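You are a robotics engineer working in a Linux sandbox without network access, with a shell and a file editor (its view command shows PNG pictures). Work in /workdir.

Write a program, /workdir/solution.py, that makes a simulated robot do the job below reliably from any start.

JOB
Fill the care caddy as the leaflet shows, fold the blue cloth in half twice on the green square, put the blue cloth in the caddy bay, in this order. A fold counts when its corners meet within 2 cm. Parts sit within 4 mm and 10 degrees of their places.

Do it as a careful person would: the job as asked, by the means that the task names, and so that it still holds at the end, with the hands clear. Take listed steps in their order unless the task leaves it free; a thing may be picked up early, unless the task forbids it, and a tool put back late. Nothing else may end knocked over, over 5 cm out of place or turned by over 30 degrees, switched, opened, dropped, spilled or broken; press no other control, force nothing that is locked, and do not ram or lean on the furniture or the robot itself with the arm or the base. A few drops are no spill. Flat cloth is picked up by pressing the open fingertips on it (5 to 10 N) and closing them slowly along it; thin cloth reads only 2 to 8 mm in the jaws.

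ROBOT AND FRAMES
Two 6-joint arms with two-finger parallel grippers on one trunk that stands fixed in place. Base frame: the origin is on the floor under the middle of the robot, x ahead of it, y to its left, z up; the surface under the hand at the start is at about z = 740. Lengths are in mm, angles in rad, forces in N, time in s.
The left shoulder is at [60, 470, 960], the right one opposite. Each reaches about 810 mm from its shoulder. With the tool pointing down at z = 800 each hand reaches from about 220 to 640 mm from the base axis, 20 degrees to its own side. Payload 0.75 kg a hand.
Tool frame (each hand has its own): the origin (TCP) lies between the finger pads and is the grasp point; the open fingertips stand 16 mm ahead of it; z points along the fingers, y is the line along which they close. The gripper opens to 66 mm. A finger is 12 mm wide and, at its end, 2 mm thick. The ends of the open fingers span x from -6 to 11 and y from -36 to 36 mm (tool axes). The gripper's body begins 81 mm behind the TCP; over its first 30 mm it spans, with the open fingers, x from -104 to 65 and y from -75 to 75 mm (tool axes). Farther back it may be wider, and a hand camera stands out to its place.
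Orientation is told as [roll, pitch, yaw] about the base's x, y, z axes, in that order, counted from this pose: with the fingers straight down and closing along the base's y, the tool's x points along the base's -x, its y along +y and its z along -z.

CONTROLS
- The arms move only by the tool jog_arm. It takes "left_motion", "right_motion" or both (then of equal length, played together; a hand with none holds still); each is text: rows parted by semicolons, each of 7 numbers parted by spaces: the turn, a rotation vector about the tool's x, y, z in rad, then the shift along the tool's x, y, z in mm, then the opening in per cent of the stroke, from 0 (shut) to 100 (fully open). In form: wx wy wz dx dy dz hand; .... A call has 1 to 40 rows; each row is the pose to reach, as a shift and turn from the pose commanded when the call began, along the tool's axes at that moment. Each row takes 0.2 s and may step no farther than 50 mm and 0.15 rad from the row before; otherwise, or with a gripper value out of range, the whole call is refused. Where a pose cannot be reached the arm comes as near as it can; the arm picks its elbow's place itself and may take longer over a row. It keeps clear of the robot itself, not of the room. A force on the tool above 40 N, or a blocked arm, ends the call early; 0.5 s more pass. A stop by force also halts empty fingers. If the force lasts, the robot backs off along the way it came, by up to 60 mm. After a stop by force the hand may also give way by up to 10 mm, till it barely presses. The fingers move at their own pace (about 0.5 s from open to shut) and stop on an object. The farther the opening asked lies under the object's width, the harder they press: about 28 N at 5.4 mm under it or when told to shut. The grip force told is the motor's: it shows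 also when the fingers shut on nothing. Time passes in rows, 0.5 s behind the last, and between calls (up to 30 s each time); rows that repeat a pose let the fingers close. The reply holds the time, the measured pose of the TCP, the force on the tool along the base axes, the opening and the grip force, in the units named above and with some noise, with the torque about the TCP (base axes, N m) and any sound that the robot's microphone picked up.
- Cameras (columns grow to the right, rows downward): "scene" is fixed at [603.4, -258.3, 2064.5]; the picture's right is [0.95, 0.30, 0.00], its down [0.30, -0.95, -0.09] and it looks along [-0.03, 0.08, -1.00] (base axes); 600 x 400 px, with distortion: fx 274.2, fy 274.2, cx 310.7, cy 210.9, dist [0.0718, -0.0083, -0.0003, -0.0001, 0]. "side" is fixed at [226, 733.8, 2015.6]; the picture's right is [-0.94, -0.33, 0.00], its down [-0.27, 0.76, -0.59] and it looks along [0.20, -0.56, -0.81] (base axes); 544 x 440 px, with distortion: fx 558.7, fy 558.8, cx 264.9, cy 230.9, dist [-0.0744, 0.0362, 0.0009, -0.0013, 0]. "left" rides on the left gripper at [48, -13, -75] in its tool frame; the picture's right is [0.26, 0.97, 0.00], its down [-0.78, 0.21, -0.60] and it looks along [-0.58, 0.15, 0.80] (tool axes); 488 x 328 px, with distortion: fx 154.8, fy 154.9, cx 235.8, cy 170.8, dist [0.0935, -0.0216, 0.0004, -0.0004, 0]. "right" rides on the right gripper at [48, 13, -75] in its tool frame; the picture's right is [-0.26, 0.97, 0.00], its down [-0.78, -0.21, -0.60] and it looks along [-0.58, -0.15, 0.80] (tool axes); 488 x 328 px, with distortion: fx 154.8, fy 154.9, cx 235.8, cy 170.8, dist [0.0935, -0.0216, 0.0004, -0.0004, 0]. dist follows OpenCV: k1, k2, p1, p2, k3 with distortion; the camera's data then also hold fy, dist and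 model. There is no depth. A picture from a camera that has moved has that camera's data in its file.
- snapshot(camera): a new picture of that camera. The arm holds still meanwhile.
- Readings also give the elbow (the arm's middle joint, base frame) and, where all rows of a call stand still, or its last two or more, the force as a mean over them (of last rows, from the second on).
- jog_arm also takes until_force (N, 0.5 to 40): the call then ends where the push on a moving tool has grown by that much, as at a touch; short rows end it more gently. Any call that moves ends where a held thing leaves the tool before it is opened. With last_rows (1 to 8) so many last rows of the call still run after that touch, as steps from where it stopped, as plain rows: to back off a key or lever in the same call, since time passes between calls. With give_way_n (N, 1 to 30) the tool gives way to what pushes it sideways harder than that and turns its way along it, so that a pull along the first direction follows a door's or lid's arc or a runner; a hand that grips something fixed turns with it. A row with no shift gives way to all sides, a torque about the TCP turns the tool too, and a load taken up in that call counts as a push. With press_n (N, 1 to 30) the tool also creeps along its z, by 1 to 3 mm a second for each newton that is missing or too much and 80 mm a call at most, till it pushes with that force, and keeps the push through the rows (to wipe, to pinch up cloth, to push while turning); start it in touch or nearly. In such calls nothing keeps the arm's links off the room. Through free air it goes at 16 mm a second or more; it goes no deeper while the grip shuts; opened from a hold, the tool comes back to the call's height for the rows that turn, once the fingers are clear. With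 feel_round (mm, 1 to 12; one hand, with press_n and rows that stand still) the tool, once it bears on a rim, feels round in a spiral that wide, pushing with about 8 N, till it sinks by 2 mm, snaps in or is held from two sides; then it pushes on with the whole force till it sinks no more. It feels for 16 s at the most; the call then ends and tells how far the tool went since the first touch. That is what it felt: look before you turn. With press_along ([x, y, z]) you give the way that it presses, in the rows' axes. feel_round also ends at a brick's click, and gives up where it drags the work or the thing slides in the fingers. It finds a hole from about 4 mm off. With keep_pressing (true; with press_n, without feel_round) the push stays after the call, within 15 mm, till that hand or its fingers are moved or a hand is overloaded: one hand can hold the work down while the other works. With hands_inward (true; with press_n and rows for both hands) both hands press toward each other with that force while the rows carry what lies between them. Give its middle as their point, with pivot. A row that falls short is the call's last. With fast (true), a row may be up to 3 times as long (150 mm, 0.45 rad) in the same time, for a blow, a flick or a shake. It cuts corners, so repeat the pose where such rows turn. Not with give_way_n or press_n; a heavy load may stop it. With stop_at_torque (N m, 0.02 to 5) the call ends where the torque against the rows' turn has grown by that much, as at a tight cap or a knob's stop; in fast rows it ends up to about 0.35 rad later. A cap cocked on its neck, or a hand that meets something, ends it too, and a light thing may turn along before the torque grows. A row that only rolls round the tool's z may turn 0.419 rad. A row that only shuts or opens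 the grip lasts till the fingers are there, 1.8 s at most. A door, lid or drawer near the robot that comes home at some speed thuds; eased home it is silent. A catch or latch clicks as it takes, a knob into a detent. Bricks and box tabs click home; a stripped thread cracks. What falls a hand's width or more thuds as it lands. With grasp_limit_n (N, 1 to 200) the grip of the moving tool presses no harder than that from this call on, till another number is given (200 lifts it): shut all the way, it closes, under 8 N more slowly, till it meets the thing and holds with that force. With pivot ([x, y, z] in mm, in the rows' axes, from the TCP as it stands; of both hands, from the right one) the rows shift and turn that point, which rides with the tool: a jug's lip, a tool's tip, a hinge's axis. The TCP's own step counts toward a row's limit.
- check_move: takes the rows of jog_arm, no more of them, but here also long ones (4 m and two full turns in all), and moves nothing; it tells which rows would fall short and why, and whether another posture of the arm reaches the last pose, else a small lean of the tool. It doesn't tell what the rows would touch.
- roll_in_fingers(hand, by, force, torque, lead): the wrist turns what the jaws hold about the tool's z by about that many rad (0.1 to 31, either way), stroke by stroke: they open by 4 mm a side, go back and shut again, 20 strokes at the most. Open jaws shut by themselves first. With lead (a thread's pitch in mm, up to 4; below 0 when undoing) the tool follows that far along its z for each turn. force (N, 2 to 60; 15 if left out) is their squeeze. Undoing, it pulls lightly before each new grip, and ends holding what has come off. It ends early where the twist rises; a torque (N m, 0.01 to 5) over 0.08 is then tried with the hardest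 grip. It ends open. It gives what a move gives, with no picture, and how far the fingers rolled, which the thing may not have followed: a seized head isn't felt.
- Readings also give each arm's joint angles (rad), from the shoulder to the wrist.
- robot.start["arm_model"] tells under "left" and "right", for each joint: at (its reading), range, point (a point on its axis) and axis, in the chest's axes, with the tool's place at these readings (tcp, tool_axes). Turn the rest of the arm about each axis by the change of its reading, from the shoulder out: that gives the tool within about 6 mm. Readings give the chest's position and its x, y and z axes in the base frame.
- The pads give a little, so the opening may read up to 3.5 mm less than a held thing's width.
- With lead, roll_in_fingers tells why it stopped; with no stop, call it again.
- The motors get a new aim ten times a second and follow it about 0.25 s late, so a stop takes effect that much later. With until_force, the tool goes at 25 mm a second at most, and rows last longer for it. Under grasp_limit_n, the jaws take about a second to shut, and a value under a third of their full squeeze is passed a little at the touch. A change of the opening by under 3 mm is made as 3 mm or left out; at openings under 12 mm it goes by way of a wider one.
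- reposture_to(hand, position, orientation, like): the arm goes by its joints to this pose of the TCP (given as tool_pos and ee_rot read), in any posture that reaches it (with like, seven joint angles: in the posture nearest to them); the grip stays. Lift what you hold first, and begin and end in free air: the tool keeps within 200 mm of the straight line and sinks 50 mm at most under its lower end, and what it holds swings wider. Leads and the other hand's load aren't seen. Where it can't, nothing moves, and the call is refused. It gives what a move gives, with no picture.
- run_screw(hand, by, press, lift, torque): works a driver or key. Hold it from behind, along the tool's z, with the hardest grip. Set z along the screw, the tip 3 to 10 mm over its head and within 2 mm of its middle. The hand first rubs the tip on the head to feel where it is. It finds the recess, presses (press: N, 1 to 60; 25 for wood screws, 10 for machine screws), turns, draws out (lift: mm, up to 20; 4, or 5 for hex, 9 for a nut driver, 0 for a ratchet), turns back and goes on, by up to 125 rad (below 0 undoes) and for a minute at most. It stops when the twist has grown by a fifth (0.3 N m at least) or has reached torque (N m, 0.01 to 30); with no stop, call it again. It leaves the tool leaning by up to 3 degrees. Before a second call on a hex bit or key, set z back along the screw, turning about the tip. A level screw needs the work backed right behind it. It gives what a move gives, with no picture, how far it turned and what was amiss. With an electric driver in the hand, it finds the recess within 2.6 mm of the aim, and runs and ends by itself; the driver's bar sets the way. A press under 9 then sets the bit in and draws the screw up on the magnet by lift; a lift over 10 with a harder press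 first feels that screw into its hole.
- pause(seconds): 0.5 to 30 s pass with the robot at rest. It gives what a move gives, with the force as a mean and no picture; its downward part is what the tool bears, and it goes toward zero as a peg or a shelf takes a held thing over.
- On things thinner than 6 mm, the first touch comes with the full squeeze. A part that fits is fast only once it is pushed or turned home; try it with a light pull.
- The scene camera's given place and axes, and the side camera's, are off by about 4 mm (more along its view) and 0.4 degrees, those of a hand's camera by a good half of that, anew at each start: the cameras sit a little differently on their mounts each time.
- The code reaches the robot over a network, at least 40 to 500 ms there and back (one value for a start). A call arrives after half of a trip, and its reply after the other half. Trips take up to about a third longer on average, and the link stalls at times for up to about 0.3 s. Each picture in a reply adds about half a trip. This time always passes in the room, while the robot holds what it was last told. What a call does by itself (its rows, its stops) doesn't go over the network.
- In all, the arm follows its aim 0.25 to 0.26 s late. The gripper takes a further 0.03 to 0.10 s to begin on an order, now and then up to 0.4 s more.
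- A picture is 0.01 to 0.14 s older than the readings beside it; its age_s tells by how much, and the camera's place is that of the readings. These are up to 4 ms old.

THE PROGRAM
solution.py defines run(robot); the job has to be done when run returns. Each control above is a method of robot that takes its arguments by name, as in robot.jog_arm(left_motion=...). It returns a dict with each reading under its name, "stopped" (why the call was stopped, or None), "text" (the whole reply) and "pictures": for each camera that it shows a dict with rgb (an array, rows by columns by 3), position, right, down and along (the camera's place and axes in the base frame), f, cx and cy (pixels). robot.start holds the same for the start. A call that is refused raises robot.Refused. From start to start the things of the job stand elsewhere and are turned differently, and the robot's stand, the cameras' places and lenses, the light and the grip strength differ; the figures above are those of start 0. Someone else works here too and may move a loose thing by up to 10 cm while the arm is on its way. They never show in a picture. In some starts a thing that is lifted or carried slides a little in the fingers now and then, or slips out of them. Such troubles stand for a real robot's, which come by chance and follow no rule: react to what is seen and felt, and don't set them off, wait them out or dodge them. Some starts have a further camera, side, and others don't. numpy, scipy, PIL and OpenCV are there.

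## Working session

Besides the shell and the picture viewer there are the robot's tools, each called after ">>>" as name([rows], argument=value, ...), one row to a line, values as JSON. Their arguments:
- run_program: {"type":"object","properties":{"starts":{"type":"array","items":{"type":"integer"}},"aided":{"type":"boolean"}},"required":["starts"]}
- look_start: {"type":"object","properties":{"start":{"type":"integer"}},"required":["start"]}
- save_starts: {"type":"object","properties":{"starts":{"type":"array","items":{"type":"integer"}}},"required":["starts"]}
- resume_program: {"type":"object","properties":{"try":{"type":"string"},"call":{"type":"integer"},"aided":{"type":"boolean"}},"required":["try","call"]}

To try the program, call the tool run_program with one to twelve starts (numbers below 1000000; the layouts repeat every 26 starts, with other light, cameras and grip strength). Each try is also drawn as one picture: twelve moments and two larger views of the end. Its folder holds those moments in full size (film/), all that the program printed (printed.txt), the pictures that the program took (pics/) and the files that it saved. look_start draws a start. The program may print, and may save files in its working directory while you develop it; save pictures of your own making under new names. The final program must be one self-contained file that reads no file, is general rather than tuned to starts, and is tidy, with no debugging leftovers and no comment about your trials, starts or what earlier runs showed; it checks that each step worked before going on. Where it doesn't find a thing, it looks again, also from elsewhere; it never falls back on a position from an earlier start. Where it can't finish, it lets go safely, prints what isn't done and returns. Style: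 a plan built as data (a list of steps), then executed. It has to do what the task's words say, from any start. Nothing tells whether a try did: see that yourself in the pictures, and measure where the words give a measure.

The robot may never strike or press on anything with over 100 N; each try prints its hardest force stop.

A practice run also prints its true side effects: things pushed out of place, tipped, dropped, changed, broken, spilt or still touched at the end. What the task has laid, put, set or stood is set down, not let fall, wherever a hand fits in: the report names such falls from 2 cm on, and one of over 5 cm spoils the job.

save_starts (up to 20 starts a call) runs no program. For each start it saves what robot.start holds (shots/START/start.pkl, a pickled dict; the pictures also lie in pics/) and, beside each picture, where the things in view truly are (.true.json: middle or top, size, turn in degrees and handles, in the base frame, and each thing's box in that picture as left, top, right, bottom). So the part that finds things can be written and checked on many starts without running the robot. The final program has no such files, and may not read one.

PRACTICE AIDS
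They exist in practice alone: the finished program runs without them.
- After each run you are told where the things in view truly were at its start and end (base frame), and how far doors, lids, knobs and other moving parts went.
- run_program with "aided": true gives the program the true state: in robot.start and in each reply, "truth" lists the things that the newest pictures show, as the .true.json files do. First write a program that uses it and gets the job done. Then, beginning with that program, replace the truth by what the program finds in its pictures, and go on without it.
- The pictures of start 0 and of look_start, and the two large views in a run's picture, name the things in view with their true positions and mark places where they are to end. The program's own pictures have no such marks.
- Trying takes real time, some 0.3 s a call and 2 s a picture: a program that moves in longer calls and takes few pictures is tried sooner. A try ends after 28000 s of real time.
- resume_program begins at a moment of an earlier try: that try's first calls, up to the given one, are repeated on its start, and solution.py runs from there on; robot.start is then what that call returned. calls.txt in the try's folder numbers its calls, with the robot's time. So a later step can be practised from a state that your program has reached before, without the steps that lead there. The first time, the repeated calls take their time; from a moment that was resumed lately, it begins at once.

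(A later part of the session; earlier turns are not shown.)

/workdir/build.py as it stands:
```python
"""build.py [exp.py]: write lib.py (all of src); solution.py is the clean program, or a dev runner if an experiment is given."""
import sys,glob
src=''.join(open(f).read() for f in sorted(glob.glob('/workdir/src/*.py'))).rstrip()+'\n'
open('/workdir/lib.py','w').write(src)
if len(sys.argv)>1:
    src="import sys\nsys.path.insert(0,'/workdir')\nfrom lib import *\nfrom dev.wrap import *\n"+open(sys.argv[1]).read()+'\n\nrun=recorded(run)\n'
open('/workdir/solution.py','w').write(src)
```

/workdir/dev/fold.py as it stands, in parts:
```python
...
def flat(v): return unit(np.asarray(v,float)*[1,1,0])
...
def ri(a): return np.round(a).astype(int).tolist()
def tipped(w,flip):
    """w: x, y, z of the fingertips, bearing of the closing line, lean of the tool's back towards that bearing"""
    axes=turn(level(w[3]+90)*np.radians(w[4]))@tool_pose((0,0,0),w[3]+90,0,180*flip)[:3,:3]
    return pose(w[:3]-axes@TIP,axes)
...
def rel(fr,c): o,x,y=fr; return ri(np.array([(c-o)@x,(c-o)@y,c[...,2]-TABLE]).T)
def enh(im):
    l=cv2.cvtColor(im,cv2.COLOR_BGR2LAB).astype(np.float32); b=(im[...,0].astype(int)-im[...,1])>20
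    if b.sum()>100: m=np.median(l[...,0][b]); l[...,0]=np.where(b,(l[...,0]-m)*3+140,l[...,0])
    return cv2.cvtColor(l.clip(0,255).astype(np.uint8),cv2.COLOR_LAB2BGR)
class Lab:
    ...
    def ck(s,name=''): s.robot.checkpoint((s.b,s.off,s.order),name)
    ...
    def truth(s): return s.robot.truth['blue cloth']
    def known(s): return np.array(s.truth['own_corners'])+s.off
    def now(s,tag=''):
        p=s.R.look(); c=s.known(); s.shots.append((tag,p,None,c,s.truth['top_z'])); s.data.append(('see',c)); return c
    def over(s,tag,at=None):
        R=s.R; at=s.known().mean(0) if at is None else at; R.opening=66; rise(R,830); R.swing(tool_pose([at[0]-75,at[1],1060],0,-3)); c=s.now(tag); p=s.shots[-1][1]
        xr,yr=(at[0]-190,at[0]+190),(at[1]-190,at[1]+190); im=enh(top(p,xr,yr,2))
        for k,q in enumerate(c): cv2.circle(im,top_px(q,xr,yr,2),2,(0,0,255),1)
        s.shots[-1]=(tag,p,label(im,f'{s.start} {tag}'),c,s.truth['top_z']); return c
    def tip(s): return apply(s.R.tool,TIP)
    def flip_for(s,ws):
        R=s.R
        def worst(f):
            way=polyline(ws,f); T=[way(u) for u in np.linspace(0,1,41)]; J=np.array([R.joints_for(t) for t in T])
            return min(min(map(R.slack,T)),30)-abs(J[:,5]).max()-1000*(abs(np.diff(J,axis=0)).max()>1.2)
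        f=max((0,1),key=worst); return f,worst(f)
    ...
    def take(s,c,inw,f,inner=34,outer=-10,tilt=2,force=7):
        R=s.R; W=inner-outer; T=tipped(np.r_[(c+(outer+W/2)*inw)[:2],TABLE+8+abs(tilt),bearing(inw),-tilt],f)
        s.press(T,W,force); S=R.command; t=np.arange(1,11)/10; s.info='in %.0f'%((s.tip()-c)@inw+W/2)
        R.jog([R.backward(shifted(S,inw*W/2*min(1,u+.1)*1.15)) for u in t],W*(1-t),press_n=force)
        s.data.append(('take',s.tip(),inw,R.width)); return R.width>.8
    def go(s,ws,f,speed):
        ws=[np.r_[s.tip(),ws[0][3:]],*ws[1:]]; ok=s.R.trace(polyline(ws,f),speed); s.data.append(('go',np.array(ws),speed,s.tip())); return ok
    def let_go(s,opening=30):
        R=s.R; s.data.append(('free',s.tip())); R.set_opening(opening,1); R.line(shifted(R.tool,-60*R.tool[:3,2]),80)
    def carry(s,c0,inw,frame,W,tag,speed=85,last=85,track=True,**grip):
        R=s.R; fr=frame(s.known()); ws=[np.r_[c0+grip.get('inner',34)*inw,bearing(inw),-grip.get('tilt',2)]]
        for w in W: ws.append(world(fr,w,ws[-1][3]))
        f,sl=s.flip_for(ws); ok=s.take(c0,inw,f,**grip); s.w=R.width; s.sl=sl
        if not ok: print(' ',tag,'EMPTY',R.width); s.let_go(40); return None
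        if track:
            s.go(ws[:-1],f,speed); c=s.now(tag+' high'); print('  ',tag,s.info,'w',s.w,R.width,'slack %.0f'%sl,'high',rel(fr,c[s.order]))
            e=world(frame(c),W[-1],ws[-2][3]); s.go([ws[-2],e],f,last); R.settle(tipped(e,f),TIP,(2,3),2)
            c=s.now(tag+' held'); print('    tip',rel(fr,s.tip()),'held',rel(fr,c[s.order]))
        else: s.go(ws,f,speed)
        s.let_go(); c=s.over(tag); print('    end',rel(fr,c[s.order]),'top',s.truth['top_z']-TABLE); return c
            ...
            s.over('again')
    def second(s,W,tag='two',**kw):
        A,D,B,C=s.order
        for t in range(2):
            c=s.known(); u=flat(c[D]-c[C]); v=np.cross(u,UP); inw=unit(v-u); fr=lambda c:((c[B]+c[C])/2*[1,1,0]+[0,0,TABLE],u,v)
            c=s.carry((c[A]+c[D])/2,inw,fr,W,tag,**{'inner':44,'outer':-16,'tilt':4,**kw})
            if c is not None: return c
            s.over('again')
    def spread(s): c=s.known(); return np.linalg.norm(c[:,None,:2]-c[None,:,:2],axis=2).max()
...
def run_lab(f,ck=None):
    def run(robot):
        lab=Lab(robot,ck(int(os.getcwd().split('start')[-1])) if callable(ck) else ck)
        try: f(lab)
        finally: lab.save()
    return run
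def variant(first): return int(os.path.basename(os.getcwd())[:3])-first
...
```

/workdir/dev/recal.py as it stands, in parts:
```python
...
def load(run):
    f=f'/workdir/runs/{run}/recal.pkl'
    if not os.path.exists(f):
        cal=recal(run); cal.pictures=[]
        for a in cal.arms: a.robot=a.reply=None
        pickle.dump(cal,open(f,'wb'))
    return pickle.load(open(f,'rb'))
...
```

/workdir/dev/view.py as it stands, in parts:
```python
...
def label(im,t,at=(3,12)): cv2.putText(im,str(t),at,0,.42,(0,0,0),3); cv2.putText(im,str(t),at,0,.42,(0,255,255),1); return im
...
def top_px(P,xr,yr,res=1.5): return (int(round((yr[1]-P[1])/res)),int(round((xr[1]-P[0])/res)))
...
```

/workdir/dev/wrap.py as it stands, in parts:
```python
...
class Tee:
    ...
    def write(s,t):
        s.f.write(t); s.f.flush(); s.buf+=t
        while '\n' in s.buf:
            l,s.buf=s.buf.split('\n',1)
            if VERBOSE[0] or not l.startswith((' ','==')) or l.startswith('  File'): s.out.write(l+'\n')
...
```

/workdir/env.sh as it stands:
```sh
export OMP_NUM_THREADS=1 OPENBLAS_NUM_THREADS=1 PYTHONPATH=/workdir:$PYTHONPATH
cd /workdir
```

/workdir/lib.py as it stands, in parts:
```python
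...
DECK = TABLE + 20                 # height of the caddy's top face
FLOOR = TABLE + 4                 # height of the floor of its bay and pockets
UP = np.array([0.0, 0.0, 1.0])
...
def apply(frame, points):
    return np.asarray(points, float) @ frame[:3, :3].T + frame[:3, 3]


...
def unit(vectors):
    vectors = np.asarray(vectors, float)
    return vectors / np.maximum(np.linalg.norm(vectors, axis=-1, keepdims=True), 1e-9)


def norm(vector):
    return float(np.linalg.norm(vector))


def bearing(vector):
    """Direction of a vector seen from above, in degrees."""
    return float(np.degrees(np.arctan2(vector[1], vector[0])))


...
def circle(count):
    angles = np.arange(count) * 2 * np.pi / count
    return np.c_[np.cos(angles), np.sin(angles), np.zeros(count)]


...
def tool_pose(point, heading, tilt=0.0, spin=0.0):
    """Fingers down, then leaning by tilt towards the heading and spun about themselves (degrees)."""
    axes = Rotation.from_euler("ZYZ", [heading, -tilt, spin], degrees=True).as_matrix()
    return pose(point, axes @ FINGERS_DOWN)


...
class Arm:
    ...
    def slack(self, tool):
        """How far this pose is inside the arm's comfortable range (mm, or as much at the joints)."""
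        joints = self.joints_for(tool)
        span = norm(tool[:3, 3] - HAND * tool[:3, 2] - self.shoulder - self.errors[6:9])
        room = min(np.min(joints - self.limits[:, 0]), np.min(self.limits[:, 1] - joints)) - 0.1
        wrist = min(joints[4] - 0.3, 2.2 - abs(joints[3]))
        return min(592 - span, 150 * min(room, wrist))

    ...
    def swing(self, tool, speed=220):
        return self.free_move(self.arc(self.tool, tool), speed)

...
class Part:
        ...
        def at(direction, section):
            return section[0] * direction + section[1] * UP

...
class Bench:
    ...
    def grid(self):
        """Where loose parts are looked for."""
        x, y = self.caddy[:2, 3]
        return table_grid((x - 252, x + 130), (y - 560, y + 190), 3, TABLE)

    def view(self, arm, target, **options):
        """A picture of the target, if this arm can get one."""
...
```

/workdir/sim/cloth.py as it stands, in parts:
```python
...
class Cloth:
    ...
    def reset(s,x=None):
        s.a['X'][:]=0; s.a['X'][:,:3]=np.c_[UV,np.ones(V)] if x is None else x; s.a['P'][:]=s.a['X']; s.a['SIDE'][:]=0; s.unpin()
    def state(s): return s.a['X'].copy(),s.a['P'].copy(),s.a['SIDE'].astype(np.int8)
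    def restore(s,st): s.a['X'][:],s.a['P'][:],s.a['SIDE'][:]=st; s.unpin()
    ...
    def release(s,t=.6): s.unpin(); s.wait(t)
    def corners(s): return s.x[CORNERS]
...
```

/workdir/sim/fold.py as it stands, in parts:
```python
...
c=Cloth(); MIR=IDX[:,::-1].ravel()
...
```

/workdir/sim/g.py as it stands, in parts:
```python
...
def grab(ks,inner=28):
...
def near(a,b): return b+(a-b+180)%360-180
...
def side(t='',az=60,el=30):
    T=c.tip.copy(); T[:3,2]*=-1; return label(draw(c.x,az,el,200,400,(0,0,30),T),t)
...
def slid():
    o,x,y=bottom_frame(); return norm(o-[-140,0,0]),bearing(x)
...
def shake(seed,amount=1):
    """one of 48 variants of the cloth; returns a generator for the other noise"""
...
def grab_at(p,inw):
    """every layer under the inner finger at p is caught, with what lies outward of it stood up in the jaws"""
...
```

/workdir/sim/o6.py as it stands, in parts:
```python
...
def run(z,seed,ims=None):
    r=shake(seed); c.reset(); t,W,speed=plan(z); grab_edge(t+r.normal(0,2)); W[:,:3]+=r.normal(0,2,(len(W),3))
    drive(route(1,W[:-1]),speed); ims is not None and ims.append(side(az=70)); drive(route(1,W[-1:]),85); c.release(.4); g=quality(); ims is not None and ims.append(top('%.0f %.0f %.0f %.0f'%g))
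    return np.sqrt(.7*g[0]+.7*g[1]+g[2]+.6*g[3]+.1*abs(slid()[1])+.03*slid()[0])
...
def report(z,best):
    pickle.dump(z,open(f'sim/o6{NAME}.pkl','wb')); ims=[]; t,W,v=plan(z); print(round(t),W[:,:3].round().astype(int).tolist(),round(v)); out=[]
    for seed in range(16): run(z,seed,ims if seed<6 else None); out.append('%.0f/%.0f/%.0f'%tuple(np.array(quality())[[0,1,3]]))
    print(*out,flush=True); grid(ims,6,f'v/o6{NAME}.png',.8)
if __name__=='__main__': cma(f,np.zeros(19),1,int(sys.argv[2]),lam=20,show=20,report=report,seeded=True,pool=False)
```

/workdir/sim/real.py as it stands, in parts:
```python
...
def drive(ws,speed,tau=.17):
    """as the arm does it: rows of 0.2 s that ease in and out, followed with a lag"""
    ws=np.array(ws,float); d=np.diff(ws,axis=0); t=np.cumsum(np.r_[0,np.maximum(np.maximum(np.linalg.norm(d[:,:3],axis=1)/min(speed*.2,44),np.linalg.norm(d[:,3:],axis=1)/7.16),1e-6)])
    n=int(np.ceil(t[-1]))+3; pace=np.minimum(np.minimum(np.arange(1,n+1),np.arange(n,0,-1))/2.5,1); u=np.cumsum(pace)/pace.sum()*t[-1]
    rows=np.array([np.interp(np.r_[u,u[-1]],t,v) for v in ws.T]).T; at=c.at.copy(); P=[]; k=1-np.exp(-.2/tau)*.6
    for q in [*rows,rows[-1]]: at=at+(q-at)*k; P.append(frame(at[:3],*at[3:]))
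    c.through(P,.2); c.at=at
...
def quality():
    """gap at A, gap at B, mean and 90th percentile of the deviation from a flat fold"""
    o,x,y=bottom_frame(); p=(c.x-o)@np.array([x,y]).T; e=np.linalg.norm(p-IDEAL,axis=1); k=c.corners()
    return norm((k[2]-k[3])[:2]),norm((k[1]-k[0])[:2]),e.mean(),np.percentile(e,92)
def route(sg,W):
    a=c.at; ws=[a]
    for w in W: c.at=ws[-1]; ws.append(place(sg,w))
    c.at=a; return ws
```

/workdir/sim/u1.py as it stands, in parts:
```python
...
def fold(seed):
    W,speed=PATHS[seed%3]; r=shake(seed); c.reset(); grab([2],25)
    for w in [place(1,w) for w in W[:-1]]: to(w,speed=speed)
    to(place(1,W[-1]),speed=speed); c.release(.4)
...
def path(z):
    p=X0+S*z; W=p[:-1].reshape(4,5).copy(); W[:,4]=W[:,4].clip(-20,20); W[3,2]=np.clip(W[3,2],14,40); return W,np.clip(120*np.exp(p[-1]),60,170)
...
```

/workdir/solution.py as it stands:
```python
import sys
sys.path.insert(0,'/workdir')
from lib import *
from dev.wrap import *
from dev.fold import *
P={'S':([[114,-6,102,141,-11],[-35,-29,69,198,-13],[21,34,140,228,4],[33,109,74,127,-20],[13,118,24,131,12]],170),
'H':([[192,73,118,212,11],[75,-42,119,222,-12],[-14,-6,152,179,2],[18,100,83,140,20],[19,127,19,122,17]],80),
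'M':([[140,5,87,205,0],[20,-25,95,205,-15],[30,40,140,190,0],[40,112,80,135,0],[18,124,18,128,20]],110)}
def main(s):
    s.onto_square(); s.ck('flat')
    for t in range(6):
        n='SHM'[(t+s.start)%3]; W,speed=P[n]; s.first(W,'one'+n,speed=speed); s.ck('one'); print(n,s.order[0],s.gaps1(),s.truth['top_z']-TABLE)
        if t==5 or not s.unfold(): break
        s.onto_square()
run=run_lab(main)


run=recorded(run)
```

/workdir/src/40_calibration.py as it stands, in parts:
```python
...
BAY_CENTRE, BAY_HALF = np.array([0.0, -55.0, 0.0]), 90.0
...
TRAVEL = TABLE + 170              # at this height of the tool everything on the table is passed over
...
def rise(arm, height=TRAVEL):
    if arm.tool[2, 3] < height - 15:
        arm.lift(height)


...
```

```bash
cd /workdir; . ./env.sh; cat > sim/o7.py <<'E'
from sim.real import *
import os
FIRST=[([[117,-8,117,200,0],[-4,-36,161,200,0],[12,23,202,190,0],[138,-10,87,170,0],[34,75,113,140,0],[9,123,16,130,15]],109),
([[140,5,87,205,0],[20,-25,95,205,-15],[30,40,140,190,0],[40,112,80,135,0],[18,124,18,128,20]],110),
([[114,-6,102,141,-11],[-35,-29,69,198,-13],[21,34,140,228,4],[33,109,74,127,-20],[13,118,24,131,12]],170)]
if not os.path.exists('sim/pool3.pkl'):
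    P=[]
    for seed in range(144):
        W,speed=FIRST[seed//48]; shake(seed); c.reset(); grab([2],25); drive(route(1,W[:-1]),speed); drive(route(1,W[-1:]),85); drive(route(1,W[-1:]),85); c.release(.4); g=quality()
        if g[0]<15 and g[1]<18: P.append((seed,c.state(),g))
    pickle.dump(P,open('sim/pool3.pkl','wb')); print(len(P),[round(p[2][3]) for p in P])
POOL=pickle.load(open('sim/pool3.pkl','rb'))
NAME=sys.argv[1] if len(sys.argv)>1 else 'a'
W0={'a':[[190,70,110],[90,110,130],[10,90,100],[50,50,70]],'b':[[230,30,140],[150,50,190],[50,110,120],[45,45,70]]}[NAME]
def plan(z):
    W=np.array(W0)+[35,30,25]*z[1:13].reshape(-1,3); W[:,2]=W[:,2].clip(25); W=np.r_[W,[[21+4*z[13],21+4*z[14],22]]]
    return np.c_[W,[145,165,195,215,225],[0]*4+[15]],np.clip(110*np.exp(.3*z[0]),70,220)
def frame2():
    k=c.corners()*[1,1,0]; g=c.x.reshape(N,N,3); u=unit((g[0,4]-g[0,0])*[1,1,0]); return (k[0]+k[1])/2,u,np.cross(u,UP)
def place2(fr,w,ref):
    o,u,v=fr; return np.r_[(o+w[0]*u+w[1]*v)[:2],w[2],near(bearing(u)-w[3],ref),w[4]]
IDEAL2=np.c_[140-abs(UV[:,1]),140-abs(UV[:,0])]
def quality2():
    k=c.corners(); o,u,v=frame2(); e=np.linalg.norm((c.x-o)@np.array([u,v]).T-IDEAL2,axis=1); g=c.x.reshape(N,N,3)
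    return np.linalg.norm(k[:,None,:2]-k[None,:,:2],axis=2).max(),norm((g[8,0]-g[8,-1])[:2]),e.mean(),np.percentile(e,92)
def run(z,seed,ims=None,W=None):
    s0,st,_=POOL[seed%len(POOL)]; shake(s0); r=np.random.default_rng(seed); c.restore(st); W,speed=plan(z) if W is None else W; W=np.array(W,float); W[:,:3]+=r.normal(0,2,(len(W),3))
    ims is not None and ims.append(top()); k=c.corners()*[1,1,0]; fr=frame2(); inw=unit(fr[2]-fr[1])
    if not grab_at((k[2]+k[3])/2+inw*r.uniform(27,33),inw): return 14
    ws=[c.at]
    for w in W[:-1]: ws.append(place2(fr,w,ws[-1][3]))
    drive(ws,speed); ims is not None and ims.append(side(az=20)); drive([c.at,place2(frame2(),W[-1],c.at[3])],85); c.release(.5); g=quality2(); ims is not None and ims.append(top('%.0f %.0f %.0f %.0f'%g))
    return np.sqrt(g[0]+.4*g[1]+g[2]+.4*g[3]+.05*norm(frame2()[0]-fr[0]))
def f(z,it): return np.mean([run(z,it*3+k) for k in range(3)])**2+.03*z@z
def report(z,best):
    pickle.dump(z,open(f'sim/o7{NAME}.pkl','wb')); ims=[]; W,v=plan(z); print(W[:,:3].round().astype(int).tolist(),round(v)); out=[]
    for seed in range(16): run(z,seed,ims if seed<6 else None); out.append('%.0f/%.0f/%.0f'%tuple(np.array(quality2())[[0,1,3]]))
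    print(*out,flush=True); grid(ims,6,f'v/o7{NAME}.png',.8)
if __name__=='__main__' and len(sys.argv)>2: cma(f,np.zeros(15),1,int(sys.argv[2]),lam=16,show=15,report=report,seeded=True,pool=False)
E
export DT=.00125; python sim/o7.py; python sim/o7.py a 30 > v/one.txt 2>&1 &
python sim/o7.py b 30 > v/two.txt 2>&1; wait; cat v/one.txt v/two.txt; python -c "
import cv2,numpy as np; cv2.imwrite('v/a.png',np.vstack([cv2.imread(f'v/o7{n}.png') for n in'ab']))"
```

```text
44 [12, 74, 12, 3, 74, 100, 70, 75, 72, 13, 74, 83, 92, 83, 57, 14, 79, 51, 70, 72, 13, 73, 91, 11, 74, 2, 9, 4, 3, 14, 53, 9, 6, 44, 11, 9, 7, 8, 9, 7, 8, 11, 3, 9]
Still running in the background as job /tmp/bash_jobs.1000/b7cad5fe0037 (pid 7874).
```

View /workdir/v/a.png

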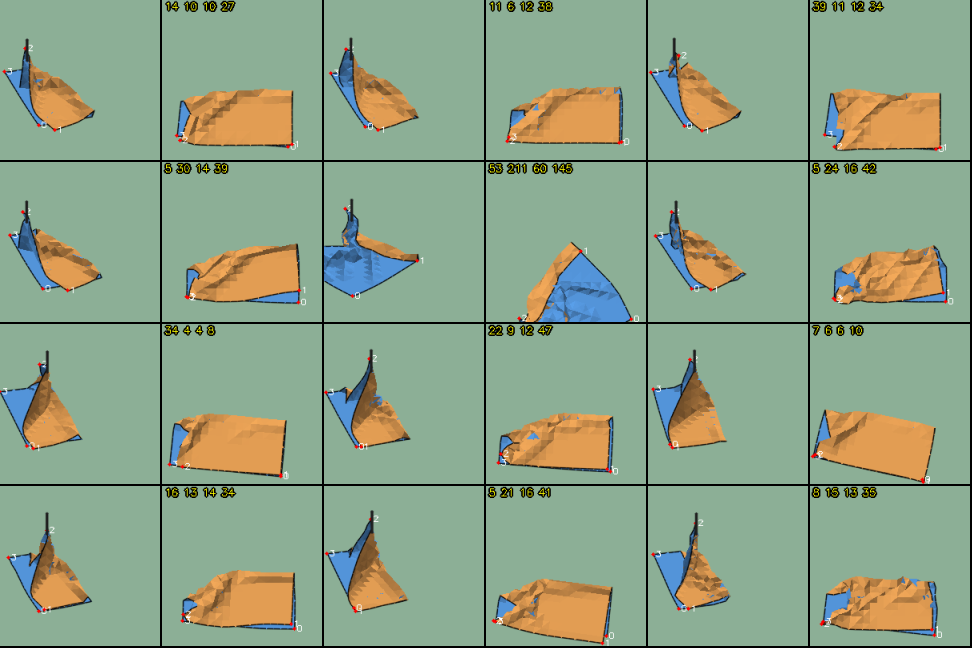

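```bash
cd /workdir; . ./env.sh; cat v/one.txt v/two.txt; cp v/a.png v/c.png; cat > sim/o8.py <<'E'
from sim.real import *
NAME=sys.argv[1] if len(sys.argv)>1 else 'a'
W0={'a':[[145,-38,45],[-1,-26,60],[-3,37,111],[-45,135,25],[75,50,117],[45,105,70]],'b':[[125,-20,90],[0,-26,110],[-10,60,90],[40,170,40],[130,50,110],[45,100,85]]}[NAME]
YAW=[205,195,170,140,150,140,130]
def plan(z):
    W=np.array(W0)+[22,22,16]*z[1:19].reshape(-1,3); W[:,2]=W[:,2].clip(22)
    W=np.r_[W,[[13+3*z[19],124+3*z[20],17]]]; return np.c_[W,YAW,[0]*6+[15]],np.clip(170*np.exp(.25*z[0]),70,220)
def run(z,seed,ims=None):
    r=shake(seed); c.reset(); W,speed=plan(z); grab([2],int(r.choice([22,25,28]))); W[:,:3]+=r.normal(0,2,(len(W),3))
    drive(route(1,W[:-1]),speed); ims is not None and ims.append(side(az=70)); drive(route(1,W[-1:]),85); c.release(.4); g=quality(); ims is not None and ims.append(top('%.0f %.0f %.0f %.0f'%g))
    return np.sqrt(.7*g[0]+g[1]+g[2]+.5*g[3]+.1*abs(slid()[1])+.03*slid()[0])
def f(z,it): return np.mean([run(z,it*3+k) for k in range(3)])**2+.03*z@z
def report(z,best):
    pickle.dump(z,open(f'sim/o8{NAME}.pkl','wb')); ims=[]; W,v=plan(z); print(W[:,:3].round().astype(int).tolist(),round(v)); out=[]
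    for seed in range(24): run(z,seed,ims if seed<6 else None); out.append('%.0f/%.0f/%.0f'%tuple(np.array(quality())[[0,1,3]]))
    print(*out,flush=True); grid(ims,6,f'v/o8{NAME}.png',.8)
if __name__=='__main__': cma(f,np.zeros(21),1,int(sys.argv[2]),lam=20,show=25,report=report,seeded=True,pool=False)
E
export DT=.00125; nohup python sim/o8.py a 75 > v/8a.txt 2>&1 &
nohup python sim/o8.py b 75 > v/8b.txt 2>&1 &
```

```text
it 15 best 59.0 median 178.7 sigma 1.16 t 304
[[212, 62, 73], [89, 33, 119], [66, 105, 150], [49, 126, 136], [24, 25, 22]] 70
30/11/50 254/108/128 40/24/58 28/122/26 146/94/101 176/100/108 177/103/115 170/99/113 20/94/65 29/3/28 166/98/101 134/96/98 145/96/103 162/112/108 30/78/62 47/32/43
it 30 best 119.2 median 178.7 sigma 0.96 t 578
[[181, 75, 84], [75, 75, 171], [108, 164, 174], [69, 156, 149], [25, 24, 22]] 70
30/46/28 88/87/82 36/24/57 22/130/25 112/103/107 82/73/78 132/89/110 114/92/106 20/125/58 10/30/11 112/94/99 93/70/81 172/109/106 221/145/123 47/90/62 22/16/24
it 15 best 63.5 median 177.5 sigma 0.84 t 258
[[205, 14, 128], [105, 27, 160], [63, 110, 188], [68, 91, 118], [18, 14, 22]] 124
24/157/74 110/70/84 81/68/80 27/134/45 168/119/125 96/55/75 125/78/100 120/78/93 25/91/66 36/30/36 126/90/105 83/55/75 141/96/99 86/56/76 14/88/78 18/158/74
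it 30 best 144.7 median 166.2 sigma 1.06 t 495
[[147, 11, 78], [141, 118, 94], [63, 102, 200], [104, 115, 161], [18, 16, 22]] 168
12/102/30 117/142/107 30/57/31 21/25/14 161/156/133 232/115/117 260/153/140 249/112/132 20/145/66 24/38/22 245/102/119 256/86/108 162/127/105 191/161/115 10/104/71 14/9/10
```

View /workdir/v/c.png

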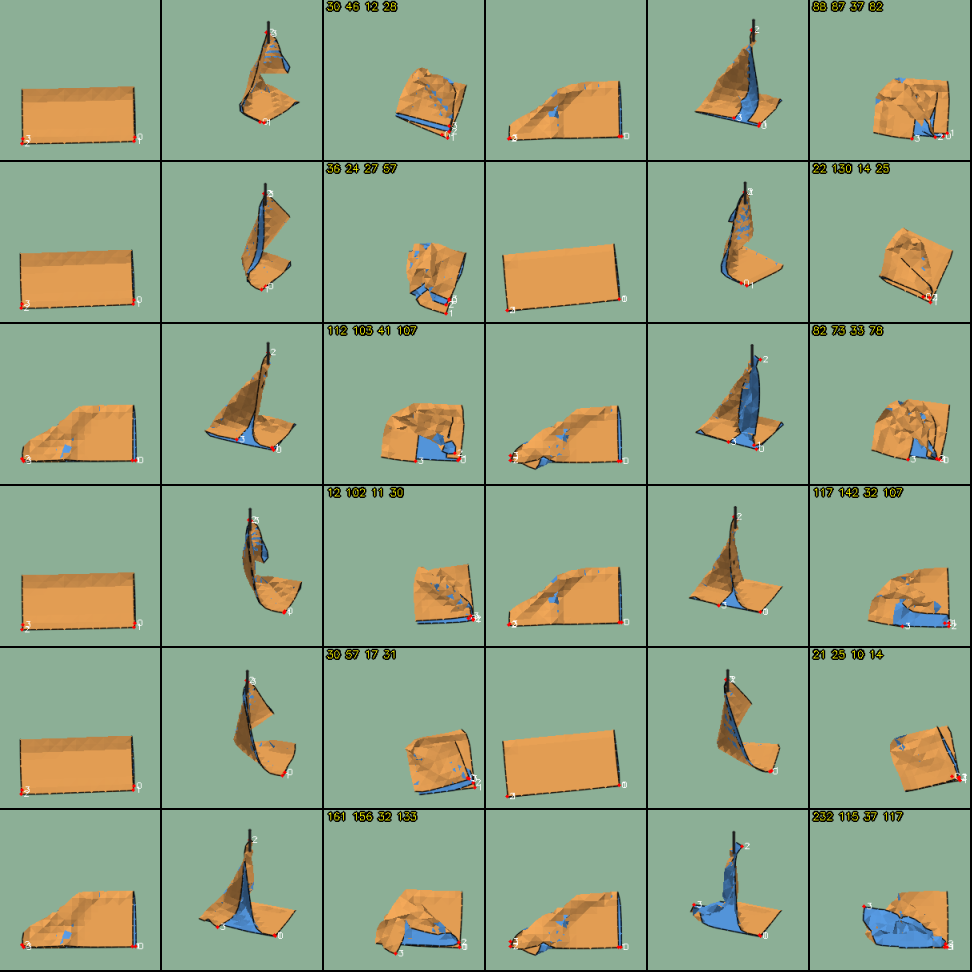

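```bash
cd /workdir; . ./env.sh; grep -H "checkpoint" runs/044_*/full.txt | tr '\n' ' ' | sed 's#runs/044_##g; s#/full.txt:== checkpoint##g'; python - <<'E'
s=open('dev/fold.py').read()
s=s.replace("def carry(s,c0,inw,frame,W,tag,speed=85,last=85,track=True,**grip):","def carry(s,c0,inw,frame,W,tag,speed=85,last=85,track=True,steps=False,**grip):")
s=s.replace("            s.go(ws[:-1],f,speed); c=s.now(tag+' high');","            for k in range(len(ws)-3) if steps else []: s.go(ws[k:k+2],f,speed); print('     ',rel(fr,s.now(tag+' step')[s.order]))\n            s.go(ws[-3:-1] if steps else ws[:-1],f,speed); c=s.now(tag+' high');")
s=s.replace("def second(s,W,tag='two',**kw):","def second(s,W,tag='two',t_edge=0,**kw):").replace("            c=s.carry((c[A]+c[D])/2,inw,fr,W","            if t_edge: inw=-u\n            c=s.carry((c[A]+c[D])/2+t_edge*v,inw,fr,W")
s=s.replace("R.swing(tool_pose([at[0]-75,at[1],1060],0,-3))","R.swing(tool_pose([at[0]-25,at[1]-10,1060],0,-5))")
s+='''
def strip(run,want,cols=4,out='/workdir/v/a.png',sc=1):
    ims=[]
    for r in run:
        for t in pickle.load(open(f'/workdir/runs/{r}/shots.pkl','rb'))[0]:
            if t[0].startswith(want): ims.append(cv2.resize(t[2],(246,246)) if t[2] is not None else label(cv2.resize(enh(bgr(t[1]))[:250,60:430],(364,246),interpolation=cv2.INTER_AREA)[:,40:330],t[0]))
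    grid(ims,cols,out,sc)
'''
open('dev/fold.py','w').write(s)
E
cat > exp/fold2.py <<'E'
from dev.fold import *
import glob
def main(s):
    VERBOSE[0]=True
    if variant(45)==0: s.second([[210,60,90,145,0],[130,110,100,165,0],[50,100,80,195,0],[35,50,60,215,0],[24,24,22,225,15]],steps=True)
    else: s.second([[225,45,80,180,0],[140,55,125,180,0],[55,55,90,180,0],[35,48,60,180,0],[28,45,22,180,15]],t_edge=45,inner=34,outer=-12,steps=True)
    s.ck('two'); print(s.spread())
run=run_lab(main,lambda st:sorted(glob.glob(f'/workdir/runs/044_start{st}/ck_*'))[1])
E
python build.py exp/fold2.py
```

```text
start1 49 flat start1 63 one start18 48 flat start18 64 one start19 47 flat start19 63 one start24 48 flat start24 62 one start27 65 flat start27 78 one start44 48 flat start44 64 one start5 48 flat start5 63 one start7 47 flat start7 62 one start8 48 flat start8 64 one 
```

>>> resume_program(try="044_start5", call=63, aided=true)

```text
start 5: the program ran to its end; ended at 208 s after 19 calls; force stops 0; side effects: none; picture: runs/045_start5/film.png
truly, at the start (base frame, mm): grease tub middle [310.0, 216.0, 764.0], turned 100.0 degrees; oil bottle middle [394.0, -87.0, 785.0], turned 147.0 degrees; red nozzle brush middle [308.0, -87.0, 793.0], turned -75.0 degrees; yellow nozzle brush middle [391.0, -194.0, 793.0], turned -64.0 degrees; purple nozzle brush middle [361.0, 33.0, 793.0], turned -57.0 degrees; grease tub lid middle [294.0, 75.0, 746.0], turned 90.0 degrees; oil bottle cap middle [338.0, -228.0, 749.0], turned 133.0 degrees; blue cloth middle [576.0, -182.0, 741.0], its own corners [[425.0, -46.0, 751.0], [438.0, -324.0, 741.0], [720.0, -314.0, 741.0], [704.0, -33.0, 743.0]], 100% lying open; green square top [577.0, -565.0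, 740.0], turned 90.0 degrees; caddy bay top [512.0, 50.0, 744.0], turned 90.0 degrees; care caddy middle [512.0, 105.0, 750.0], turned -90.0 degrees
truly, at the end (base frame, mm): grease tub middle [310.0, 216.0, 764.0], turned 100.0 degrees; oil bottle middle [394.0, -87.0, 785.0], turned 147.0 degrees; red nozzle brush middle [308.0, -87.0, 793.0], turned -75.0 degrees; yellow nozzle brush middle [391.0, -194.0, 793.0], turned -64.0 degrees; purple nozzle brush middle [361.0, 33.0, 793.0], turned -57.0 degrees; grease tub lid middle [294.0, 75.0, 746.0], turned 90.0 degrees; oil bottle cap middle [338.0, -228.0, 749.0], turned 133.0 degrees; blue cloth middle [395.0, -533.0, 746.0], its own corners [[329.0, -586.0, 746.0], [325.0, -593.0, 741.0], [332.0, -593.0, 743.0], [333.0, -596.0, 756.0]], 27% lying open; green square top [577.0, -565.0, 740.0], turned 90.0 degrees; caddy bay top [512.0, 50.0, 744.0], turned 90.0 degrees; seal tin middle [472.0, 667.0, 750.0], turned -78.0 degrees; fuse carton middle [562.0, 663.0, 750.0], turned -96.0 degrees; white spares box right front ear middle [480.0, 770.0, 741.0], turned to -0.0 degrees (shut 90.0, open 0.0); care caddy middle [512.0, 105.0, 750.0], turned -90.0 degrees; filter cartridge middle [652.0, 668.0, 750.0], turned -90.0 degrees
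truly, parts that move: white spares box right front ear turns from 90 (shut) to 0 (open) degrees: -0 at the start, -0 to -0 on the way, -0 at the end
      [[214, 63, 100], [206, 54, 104], [5, 3, 3], [6, -5, 1]]
      [[131, 113, 110], [127, 102, 113], [6, 3, 3], [7, -5, 1]]
      [[48, 105, 89], [51, 93, 93], [6, 2, 3], [7, -5, 1]]
   two in 46 w 4.4 4.0 slack 27 high [[31, 54, 70], [38, 43, 73], [6, 2, 3], [7, -5, 1]]
    tip [31, 22, 32] held [[26, 28, 34], [35, 18, 36], [6, 2, 3], [7, -5, 1]]
    end [[3, 3, 16], [14, -1, 6], [6, 2, 3], [7, -5, 1]] top 33.0
== checkpoint 82 two
10.770329614269007
calls 19 wall 62 cpu 1
```

>>> resume_program(try="044_start24", call=62, aided=true)

```text
start 24: the program ran to its end; ended at 209 s after 20 calls; force stops 0; side effects: none; picture: runs/046_start24/film.png
truly, at the start (base frame, mm): grease tub middle [373.0, 199.0, 764.0], turned 75.0 degrees; oil bottle middle [365.0, 24.0, 785.0], turned -178.0 degrees; red nozzle brush middle [331.0, -69.0, 793.0], turned -57.0 degrees; yellow nozzle brush middle [345.0, -159.0, 793.0], turned -97.0 degrees; purple nozzle brush middle [284.0, -88.0, 793.0], turned -58.0 degrees; grease tub lid middle [318.0, 100.0, 746.0], turned 104.0 degrees; oil bottle cap middle [329.0, -208.0, 749.0], turned 140.0 degrees; blue cloth middle [506.0, -219.0, 741.0], its own corners [[357.0, -76.0, 741.0], [363.0, -357.0, 741.0], [646.0, -356.0, 741.0], [641.0, -76.0, 743.0]], 100% lying open; green square top [577.0, -565.0, 740.0], turned 90.0 degrees; caddy bay top [512.0, 50.0, 744.0], turned 90.0 degrees; care caddy middle [512.0, 105.0, 750.0], turned -90.0 degrees; caddy leaflet middle [747.0, 32.0, 873.0], turned -91.0 degrees
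truly, at the end (base frame, mm): grease tub middle [373.0, 199.0, 764.0], turned 75.0 degrees; oil bottle middle [365.0, 24.0, 785.0], turned -178.0 degrees; red nozzle brush middle [331.0, -69.0, 793.0], turned -57.0 degrees; yellow nozzle brush middle [345.0, -159.0, 793.0], turned -97.0 degrees; purple nozzle brush middle [284.0, -88.0, 793.0], turned -58.0 degrees; grease tub lid middle [318.0, 100.0, 746.0], turned 104.0 degrees; oil bottle cap middle [329.0, -211.0, 749.0], turned -84.0 degrees; blue cloth middle [373.0, -548.0, 750.0], its own corners [[315.0, -531.0, 749.0], [317.0, -581.0, 741.0], [301.0, -584.0, 741.0], [296.0, -551.0, 749.0]], 23% lying open; green square top [577.0, -565.0, 740.0], turned 90.0 degrees; caddy bay top [512.0, 50.0, 744.0], turned 90.0 degrees; seal tin middle [472.0, 667.0, 750.0], turned -78.0 degrees; fuse carton middle [562.0, 663.0, 750.0], turned -96.0 degrees; white spares box right front ear middle [480.0, 770.0, 741.0], turned to -0.0 degrees (shut 90.0, open 0.0); care caddy middle [512.0, 105.0, 750.0], turned -90.0 degrees
truly, parts that move: white spares box right front ear turns from 90 (shut) to 0 (open) degrees: -0 at the start, -0 to -0 on the way, -0 at the end
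      [[240, 17, 104], [238, 20, 101], [17, -13, 1], [20, 0, 1]]
      [[156, 25, 148], [153, 27, 144], [17, -14, 1], [20, 0, 1]]
      [[72, 24, 115], [69, 26, 110], [17, -14, 1], [20, 0, 1]]
   two in 33 w 2.5 2.3 slack 29 high [[51, 19, 85], [49, 21, 80], [17, -15, 1], [20, 0, 1]]
    tip [48, 38, 29] held [[56, 4, 50], [55, 8, 48], [19, -17, 1], [23, -1, 1]]
    end [[52, -22, 9], [72, -3, 9], [19, -17, 1], [22, -1, 1]] top 43.0
== checkpoint 82 two
54.817880294662984
calls 20 wall 56 cpu 1
```

```bash
cd /workdir; . ./env.sh; python -c "
from dev.fold import *
strip(['045_start5','046_start24'],'two',3,sc=.9)"; cat v/8a.txt v/8b.txt
```

```text
it 25 best 27.1 median 68.3 sigma 0.48 t 348
[[131, -36, 41], [-28, -21, 74], [-11, 42, 108], [-33, 117, 36], [121, 39, 165], [33, 113, 65], [13, 124, 17]] 184
2/2/2 3/2/2 2/7/5 20/66/31 7/3/7 6/23/20 1/1/2 25/184/101 2/9/5 9/20/37 2/27/2 1/77/65 2/6/5 7/6/7 4/73/18 4/65/54 7/22/43 4/9/8 4/7/8 7/58/49 12/21/20 7/7/6 5/9/7 6/113/78
it 25 best 33.6 median 79.7 sigma 0.51 t 364
[[103, -35, 81], [-4, -8, 104], [-5, 64, 127], [15, 145, 31], [146, 8, 113], [52, 96, 72], [13, 119, 17]] 144
4/2/4 13/12/32 2/2/2 10/19/20 10/13/13 16/24/28 5/5/5 20/169/97 4/1/4 11/25/26 4/13/36 6/89/69 5/6/19 5/4/5 5/37/15 3/49/41 8/52/48 5/15/18 7/17/18 9/101/65 17/37/33 25/13/25 4/4/4 4/104/73
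```

View /workdir/v/a.png

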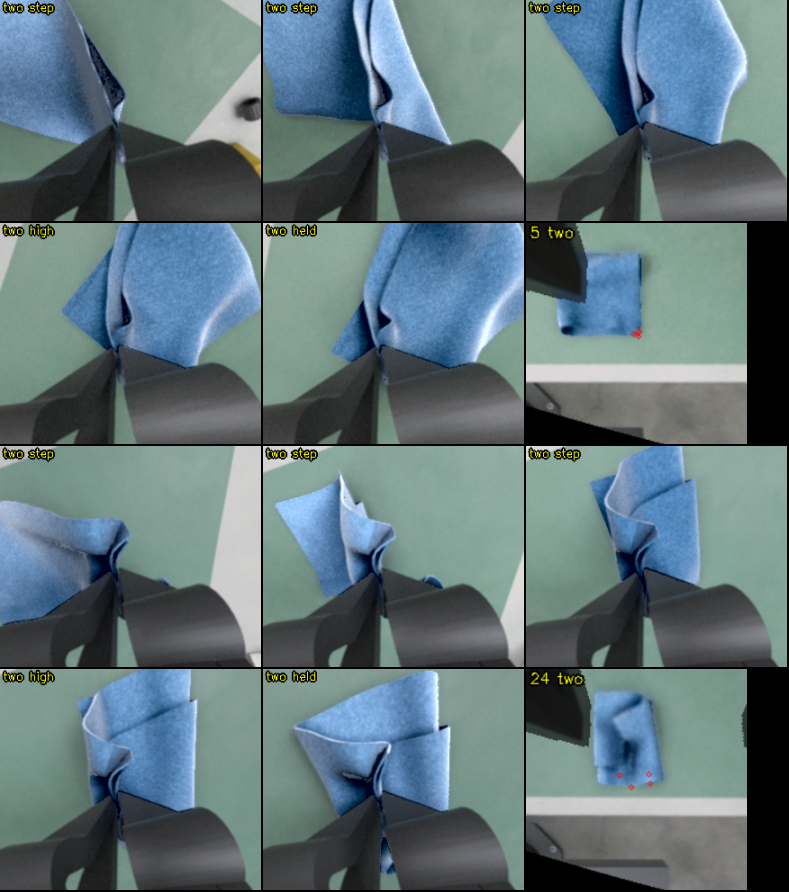

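```bash
cd /workdir; . ./env.sh; sed -n 1,27p src/40_calibration.py; cat >> dev/fold.py <<'E'
def transfer(s,inner=46,outer=-16,tilt=7,steps=True,touch=88,hang=172,end=(-62,22),speed=70):
    R=s.R; b=s.b; c=s.known(); t=s.truth; mid=np.array(t['centre'])+s.off; tip=c.mean(0); inw=flat(mid-tip)
    bay=apply(b.caddy,[*BAY_CENTRE[:2],FLOOR-DECK]); d=flat(apply(b.caddy,[1,1,0])-b.caddy[:3,3]); a=near(bearing(d),bearing(inw))
    def way(p,least=0):
        for lean in range(least,95,3):
            w=np.r_[p,a,-lean]
            if R.slack(tipped(w,0))>4 or R.slack(tipped(w,1))>4: return w
        return w
    ws=[np.r_[tip+inner*inw,bearing(inw),-tilt],np.r_[tip+inw*100+UP*130,bearing(inw),-10],np.r_[tip+inw*150+UP*215,a,-20],way(bay+d*touch+UP*(hang+45),25),way(bay+d*touch+UP*hang,25)]
    for u in(.33,.66,1): ws.append(way(bay+d*(touch+(end[0]-touch)*u)+UP*(hang+(end[1]-hang)*u),20))
    f,sl=s.flip_for(ws); ok=s.take(tip,inw,f,inner,outer,tilt); print('  take',s.info,R.width,'slack %.0f'%sl,[round(w[4]) for w in ws]); fr=(bay,d,np.cross(UP,d))
    if not ok: return s.let_go()
    s.go(ws[:2],f,90); c=s.now('bay lifted'); print('    ',R.width,ri(c-s.tip()))
    s.go(ws[1:5],f,120)
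    for k in range(4,7):
        if steps or k==6: c=s.now('bay step'); print('    ',R.width,'tip',rel(fr,s.tip()),rel(fr,c))
        s.go(ws[k:k+2],f,speed)
    c=s.now('bay held'); print('    ',R.width,'tip',rel(fr,s.tip()),rel(fr,c)); s.let_go(); rise(R)
    p=b.view(R,bay,height=TRAVEL+60)[0]; c=s.known(); xr,yr=(bay[0]-140,bay[0]+140),(bay[1]-140,bay[1]+140); im=top(p,xr,yr,1.1,FLOOR+10)
    for q in c: cv2.circle(im,top_px(q,xr,yr,1.1),2,(0,0,255),1)
    s.shots.append(('bay',p,label(im,f'{s.start} bay'),c,s.truth['top_z'])); s.data.append(('see',c))
    print('bay spread %.0f'%s.spread(),ri(c-bay),'outline',ri(np.array(s.truth['corners'])[:,:2]+s.off[:2]-bay[:2]),s.truth['top_z']-FLOOR,s.truth['lies_open'])
E
cat > exp/fold3.py <<'E'
from dev.fold import *
def main(s):
    VERBOSE[0]=True; transfer(s); s.ck('bay')
run=run_lab(main,'/workdir/runs/045_start5/ck_0082.pkl')
E
python build.py exp/fold3.py
```

```text
# ---------------------------------------------------------------- caddy, green square and calibration

CADDY_HALF = (95.0, 150.0)        # in the caddy's frame the bay lies towards -y, the pockets towards +y
HOLES = {"tub": (45.0, 117.8, 23.5), "bottle": (-45.0, 117.8, 17.25),           # x, y, radius
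         "red": (60.0, 61.2, 11.25), "yellow": (0.0, 61.2, 11.25), "purple": (-60.0, 61.2, 11.25)}
RING_COLOURS = ("red", "yellow", "purple")
RING_RADIUS = 16.0
BAY_CENTRE, BAY_HALF = np.array([0.0, -55.0, 0.0]), 90.0
SQUARE_HALF = 300.0
SQUARE_EDGES = rectangle(SQUARE_HALF, SQUARE_HALF, "green", 15)


def caddy_edges(eye, holes=HOLES):
    """The caddy's edges in its own frame, without those whose near wall would blur them."""
    parts = []
    for name, (x, y, radius) in ((name, HOLES[name]) for name in holes):
        if name in RING_COLOURS:
            hole = rim((x, y, 0), radius, name)
            parts += [rim((x, y, 0), RING_RADIUS, name),
                      Edges(hole.points, hole.tangents, -hole.normals, hole.colours)]
        else:
            parts.append(rim((x, y, 0), radius, "dark", 32))
    outline = rectangle(*CADDY_HALF, "dark", 10)
    facing = np.sum((eye - outline.points) * outline.normals, 1) > 0
    return Edges.join(parts + [outline.only(~facing)])
```

>>> resume_program(try="045_start5", call=82, aided=true)

```text
start 5: the program ran to its end; ended at 232 s after 10 calls; force stops 0; side effects: wiper is still touched; picture: runs/047_start5/film.png
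truly, at the start (base frame, mm): grease tub middle [310.0, 216.0, 764.0], turned 100.0 degrees; oil bottle middle [394.0, -87.0, 785.0], turned 147.0 degrees; red nozzle brush middle [308.0, -87.0, 793.0], turned -75.0 degrees; yellow nozzle brush middle [391.0, -194.0, 793.0], turned -64.0 degrees; purple nozzle brush middle [361.0, 33.0, 793.0], turned -57.0 degrees; grease tub lid middle [294.0, 75.0, 746.0], turned 90.0 degrees; oil bottle cap middle [338.0, -228.0, 749.0], turned 133.0 degrees; blue cloth middle [576.0, -182.0, 741.0], its own corners [[425.0, -46.0, 751.0], [438.0, -324.0, 741.0], [720.0, -314.0, 741.0], [704.0, -33.0, 743.0]], 100% lying open; green square top [577.0, -565.0, 740.0], turned 90.0 degrees; caddy bay top [512.0, 50.0, 744.0], turned 90.0 degrees; care caddy middle [512.0, 105.0, 750.0], turned -90.0 degrees
truly, at the end (base frame, mm): grease tub middle [310.0, 216.0, 764.0], turned 100.0 degrees; oil bottle middle [394.0, -87.0, 785.0], turned 147.0 degrees; red nozzle brush middle [308.0, -87.0, 793.0], turned -75.0 degrees; yellow nozzle brush middle [391.0, -194.0, 793.0], turned -64.0 degrees; purple nozzle brush middle [361.0, 33.0, 793.0], turned -57.0 degrees; grease tub lid middle [294.0, 75.0, 746.0], turned 90.0 degrees; oil bottle cap middle [338.0, -228.0, 749.0], turned 133.0 degrees; blue cloth middle [565.0, 18.0, 848.0], its own corners [[538.0, 32.0, 963.0], [475.0, -34.0, 774.0], [484.0, -34.0, 764.0], [550.0, 27.0, 960.0]], 25% lying open; green square top [577.0, -565.0, 740.0], turned 90.0 degrees; caddy bay top [512.0, 50.0, 744.0], turned 90.0 degrees; care caddy middle [512.0, 105.0, 750.0], turned -90.0 degrees; caddy leaflet middle [839.0, 41.0, 873.0], turned -87.0 degrees; seal tin middle [472.0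, 667.0, 750.0], turned -78.0 degrees; fuse carton middle [562.0, 663.0, 750.0], turned -96.0 degrees; white spares box right front ear middle [480.0, 770.0, 741.0], turned to -0.0 degrees (shut 90.0, open 0.0); filter cartridge middle [652.0, 668.0, 750.0], turned -90.0 degrees
truly, parts that move: white spares box right front ear turns from 90 (shut) to 0 (open) degrees: -0 at the start, -0 to -0 on the way, -0 at the end
  take in 45 3.6 slack -1147 [-7, -10, -20, -94, -94, -44, -29, -20]
     3.1 [[-3, 0, 22], [-60, -50, -131], [-53, -51, -141], [3, -11, 19]]
   [90] None ['right hand out of reach, approached as far as the arm can: row 30 (row 30: joint 4 at its end (1 is at the shoulder); short by 13.0 mm and 0.035 rad)']
     3.1 tip [29, -35, 219] [[4, -34, 223], [-88, -37, 34], [-82, -43, 25], [9, -46, 219]]
Traceback (most recent call last):
  File "/workdir/dev/wrap.py", line 35, in g
    try: f(r)
         ~^^^
  File "/workdir/dev/fold.py", line 123, in run
    try: f(lab)
         ~^^^^^
  File "solution.py", line 7, in main
    VERBOSE[0]=True; transfer(s); s.ck('bay')
                     ~~~~~~~~^^^
  File "/workdir/dev/fold.py", line 154, in transfer
    s.go(ws[k:k+2],f,speed)
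    ~~~~^^^^^^^^^^^^^^^^^^^
  File "/workdir/dev/fold.py", line 55, in go
    ws=[np.r_[s.tip(),ws[0][3:]],*ws[1:]]; ok=s.R.trace(polyline(ws,f),speed); s.data.append(('go',np.array(ws),speed,s.tip())); return ok
                                              ~~~~~~~~~^^^^^^^^^^^^^^^^^^^^^^
  File "/workdir/lib.py", line 275, in trace
    return self.follow(lambda s: self.joints_for(way(s)), speed, **options)
           ~~~~~~~~~~~^^^^^^^^^^^^^^^^^^^^^^^^^^^^^^^^^^^^^^^^^^^^^^^^^^^^^
  File "/workdir/lib.py", line 254, in follow
    return self.jog(path, **options)
           ~~~~~~~~^^^^^^^^^^^^^^^^^
  File "/workdir/lib.py", line 213, in jog
    self.take_readings(self.robot.jog_arm(**{f"{self.name}_motion": ";".join(rows)}, **options))
                       ~~~~~~~~~~~~~~~~~~^^^^^^^^^^^^^^^^^^^^^^^^^^^^^^^^^^^^^^^^^^^^^^^^^^^^^^
  File "/workdir/dev/wrap.py", line 10, in call
    r=getattr(s._r,n)(**kw); s.log.append((n,kw,r))
Refused: row 1 steps farther than a row can; nothing moved
calls 9 wall 61 cpu 0
```

```bash
cd /workdir; . ./env.sh; python -c "
from dev.fold import *
strip(['047_start5'],'bay',3,sc=1)"; tail -n 3 v/8a.txt v/8b.txt
```

```text
==> v/8a.txt <==
it 50 best 30.1 median 47.6 sigma 0.30 t 709
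[[137, -31, 50], [-30, -28, 84], [-8, 38, 122], [-4, 120, 24], [133, 21, 169], [43, 108, 67], [13, 124, 17]] 151
3/2/4 3/2/2 10/3/9 13/52/33 7/4/7 3/13/11 1/1/2 17/161/92 5/7/22 1/11/10 2/1/2 4/150/91 3/4/4 7/6/6 3/2/3 5/57/46 2/7/9 6/6/6 6/12/12 2/57/44 10/16/15 4/5/4 0/1/1 2/103/71

==> v/8b.txt <==
it 50 best 32.7 median 55.2 sigma 0.30 t 734
[[79, -37, 75], [-12, -23, 100], [7, 56, 128], [-7, 134, 27], [153, 2, 124], [46, 107, 68], [13, 122, 17]] 153
3/2/3 7/18/30 1/8/6 7/17/23 5/0/4 12/31/32 1/2/2 8/143/90 3/1/22 5/29/29 1/25/2 8/80/67 7/8/46 6/5/5 0/6/5 7/69/58 17/19/41 12/13/18 2/1/2 16/54/50 8/14/14 17/10/24 1/1/1 17/107/77
```

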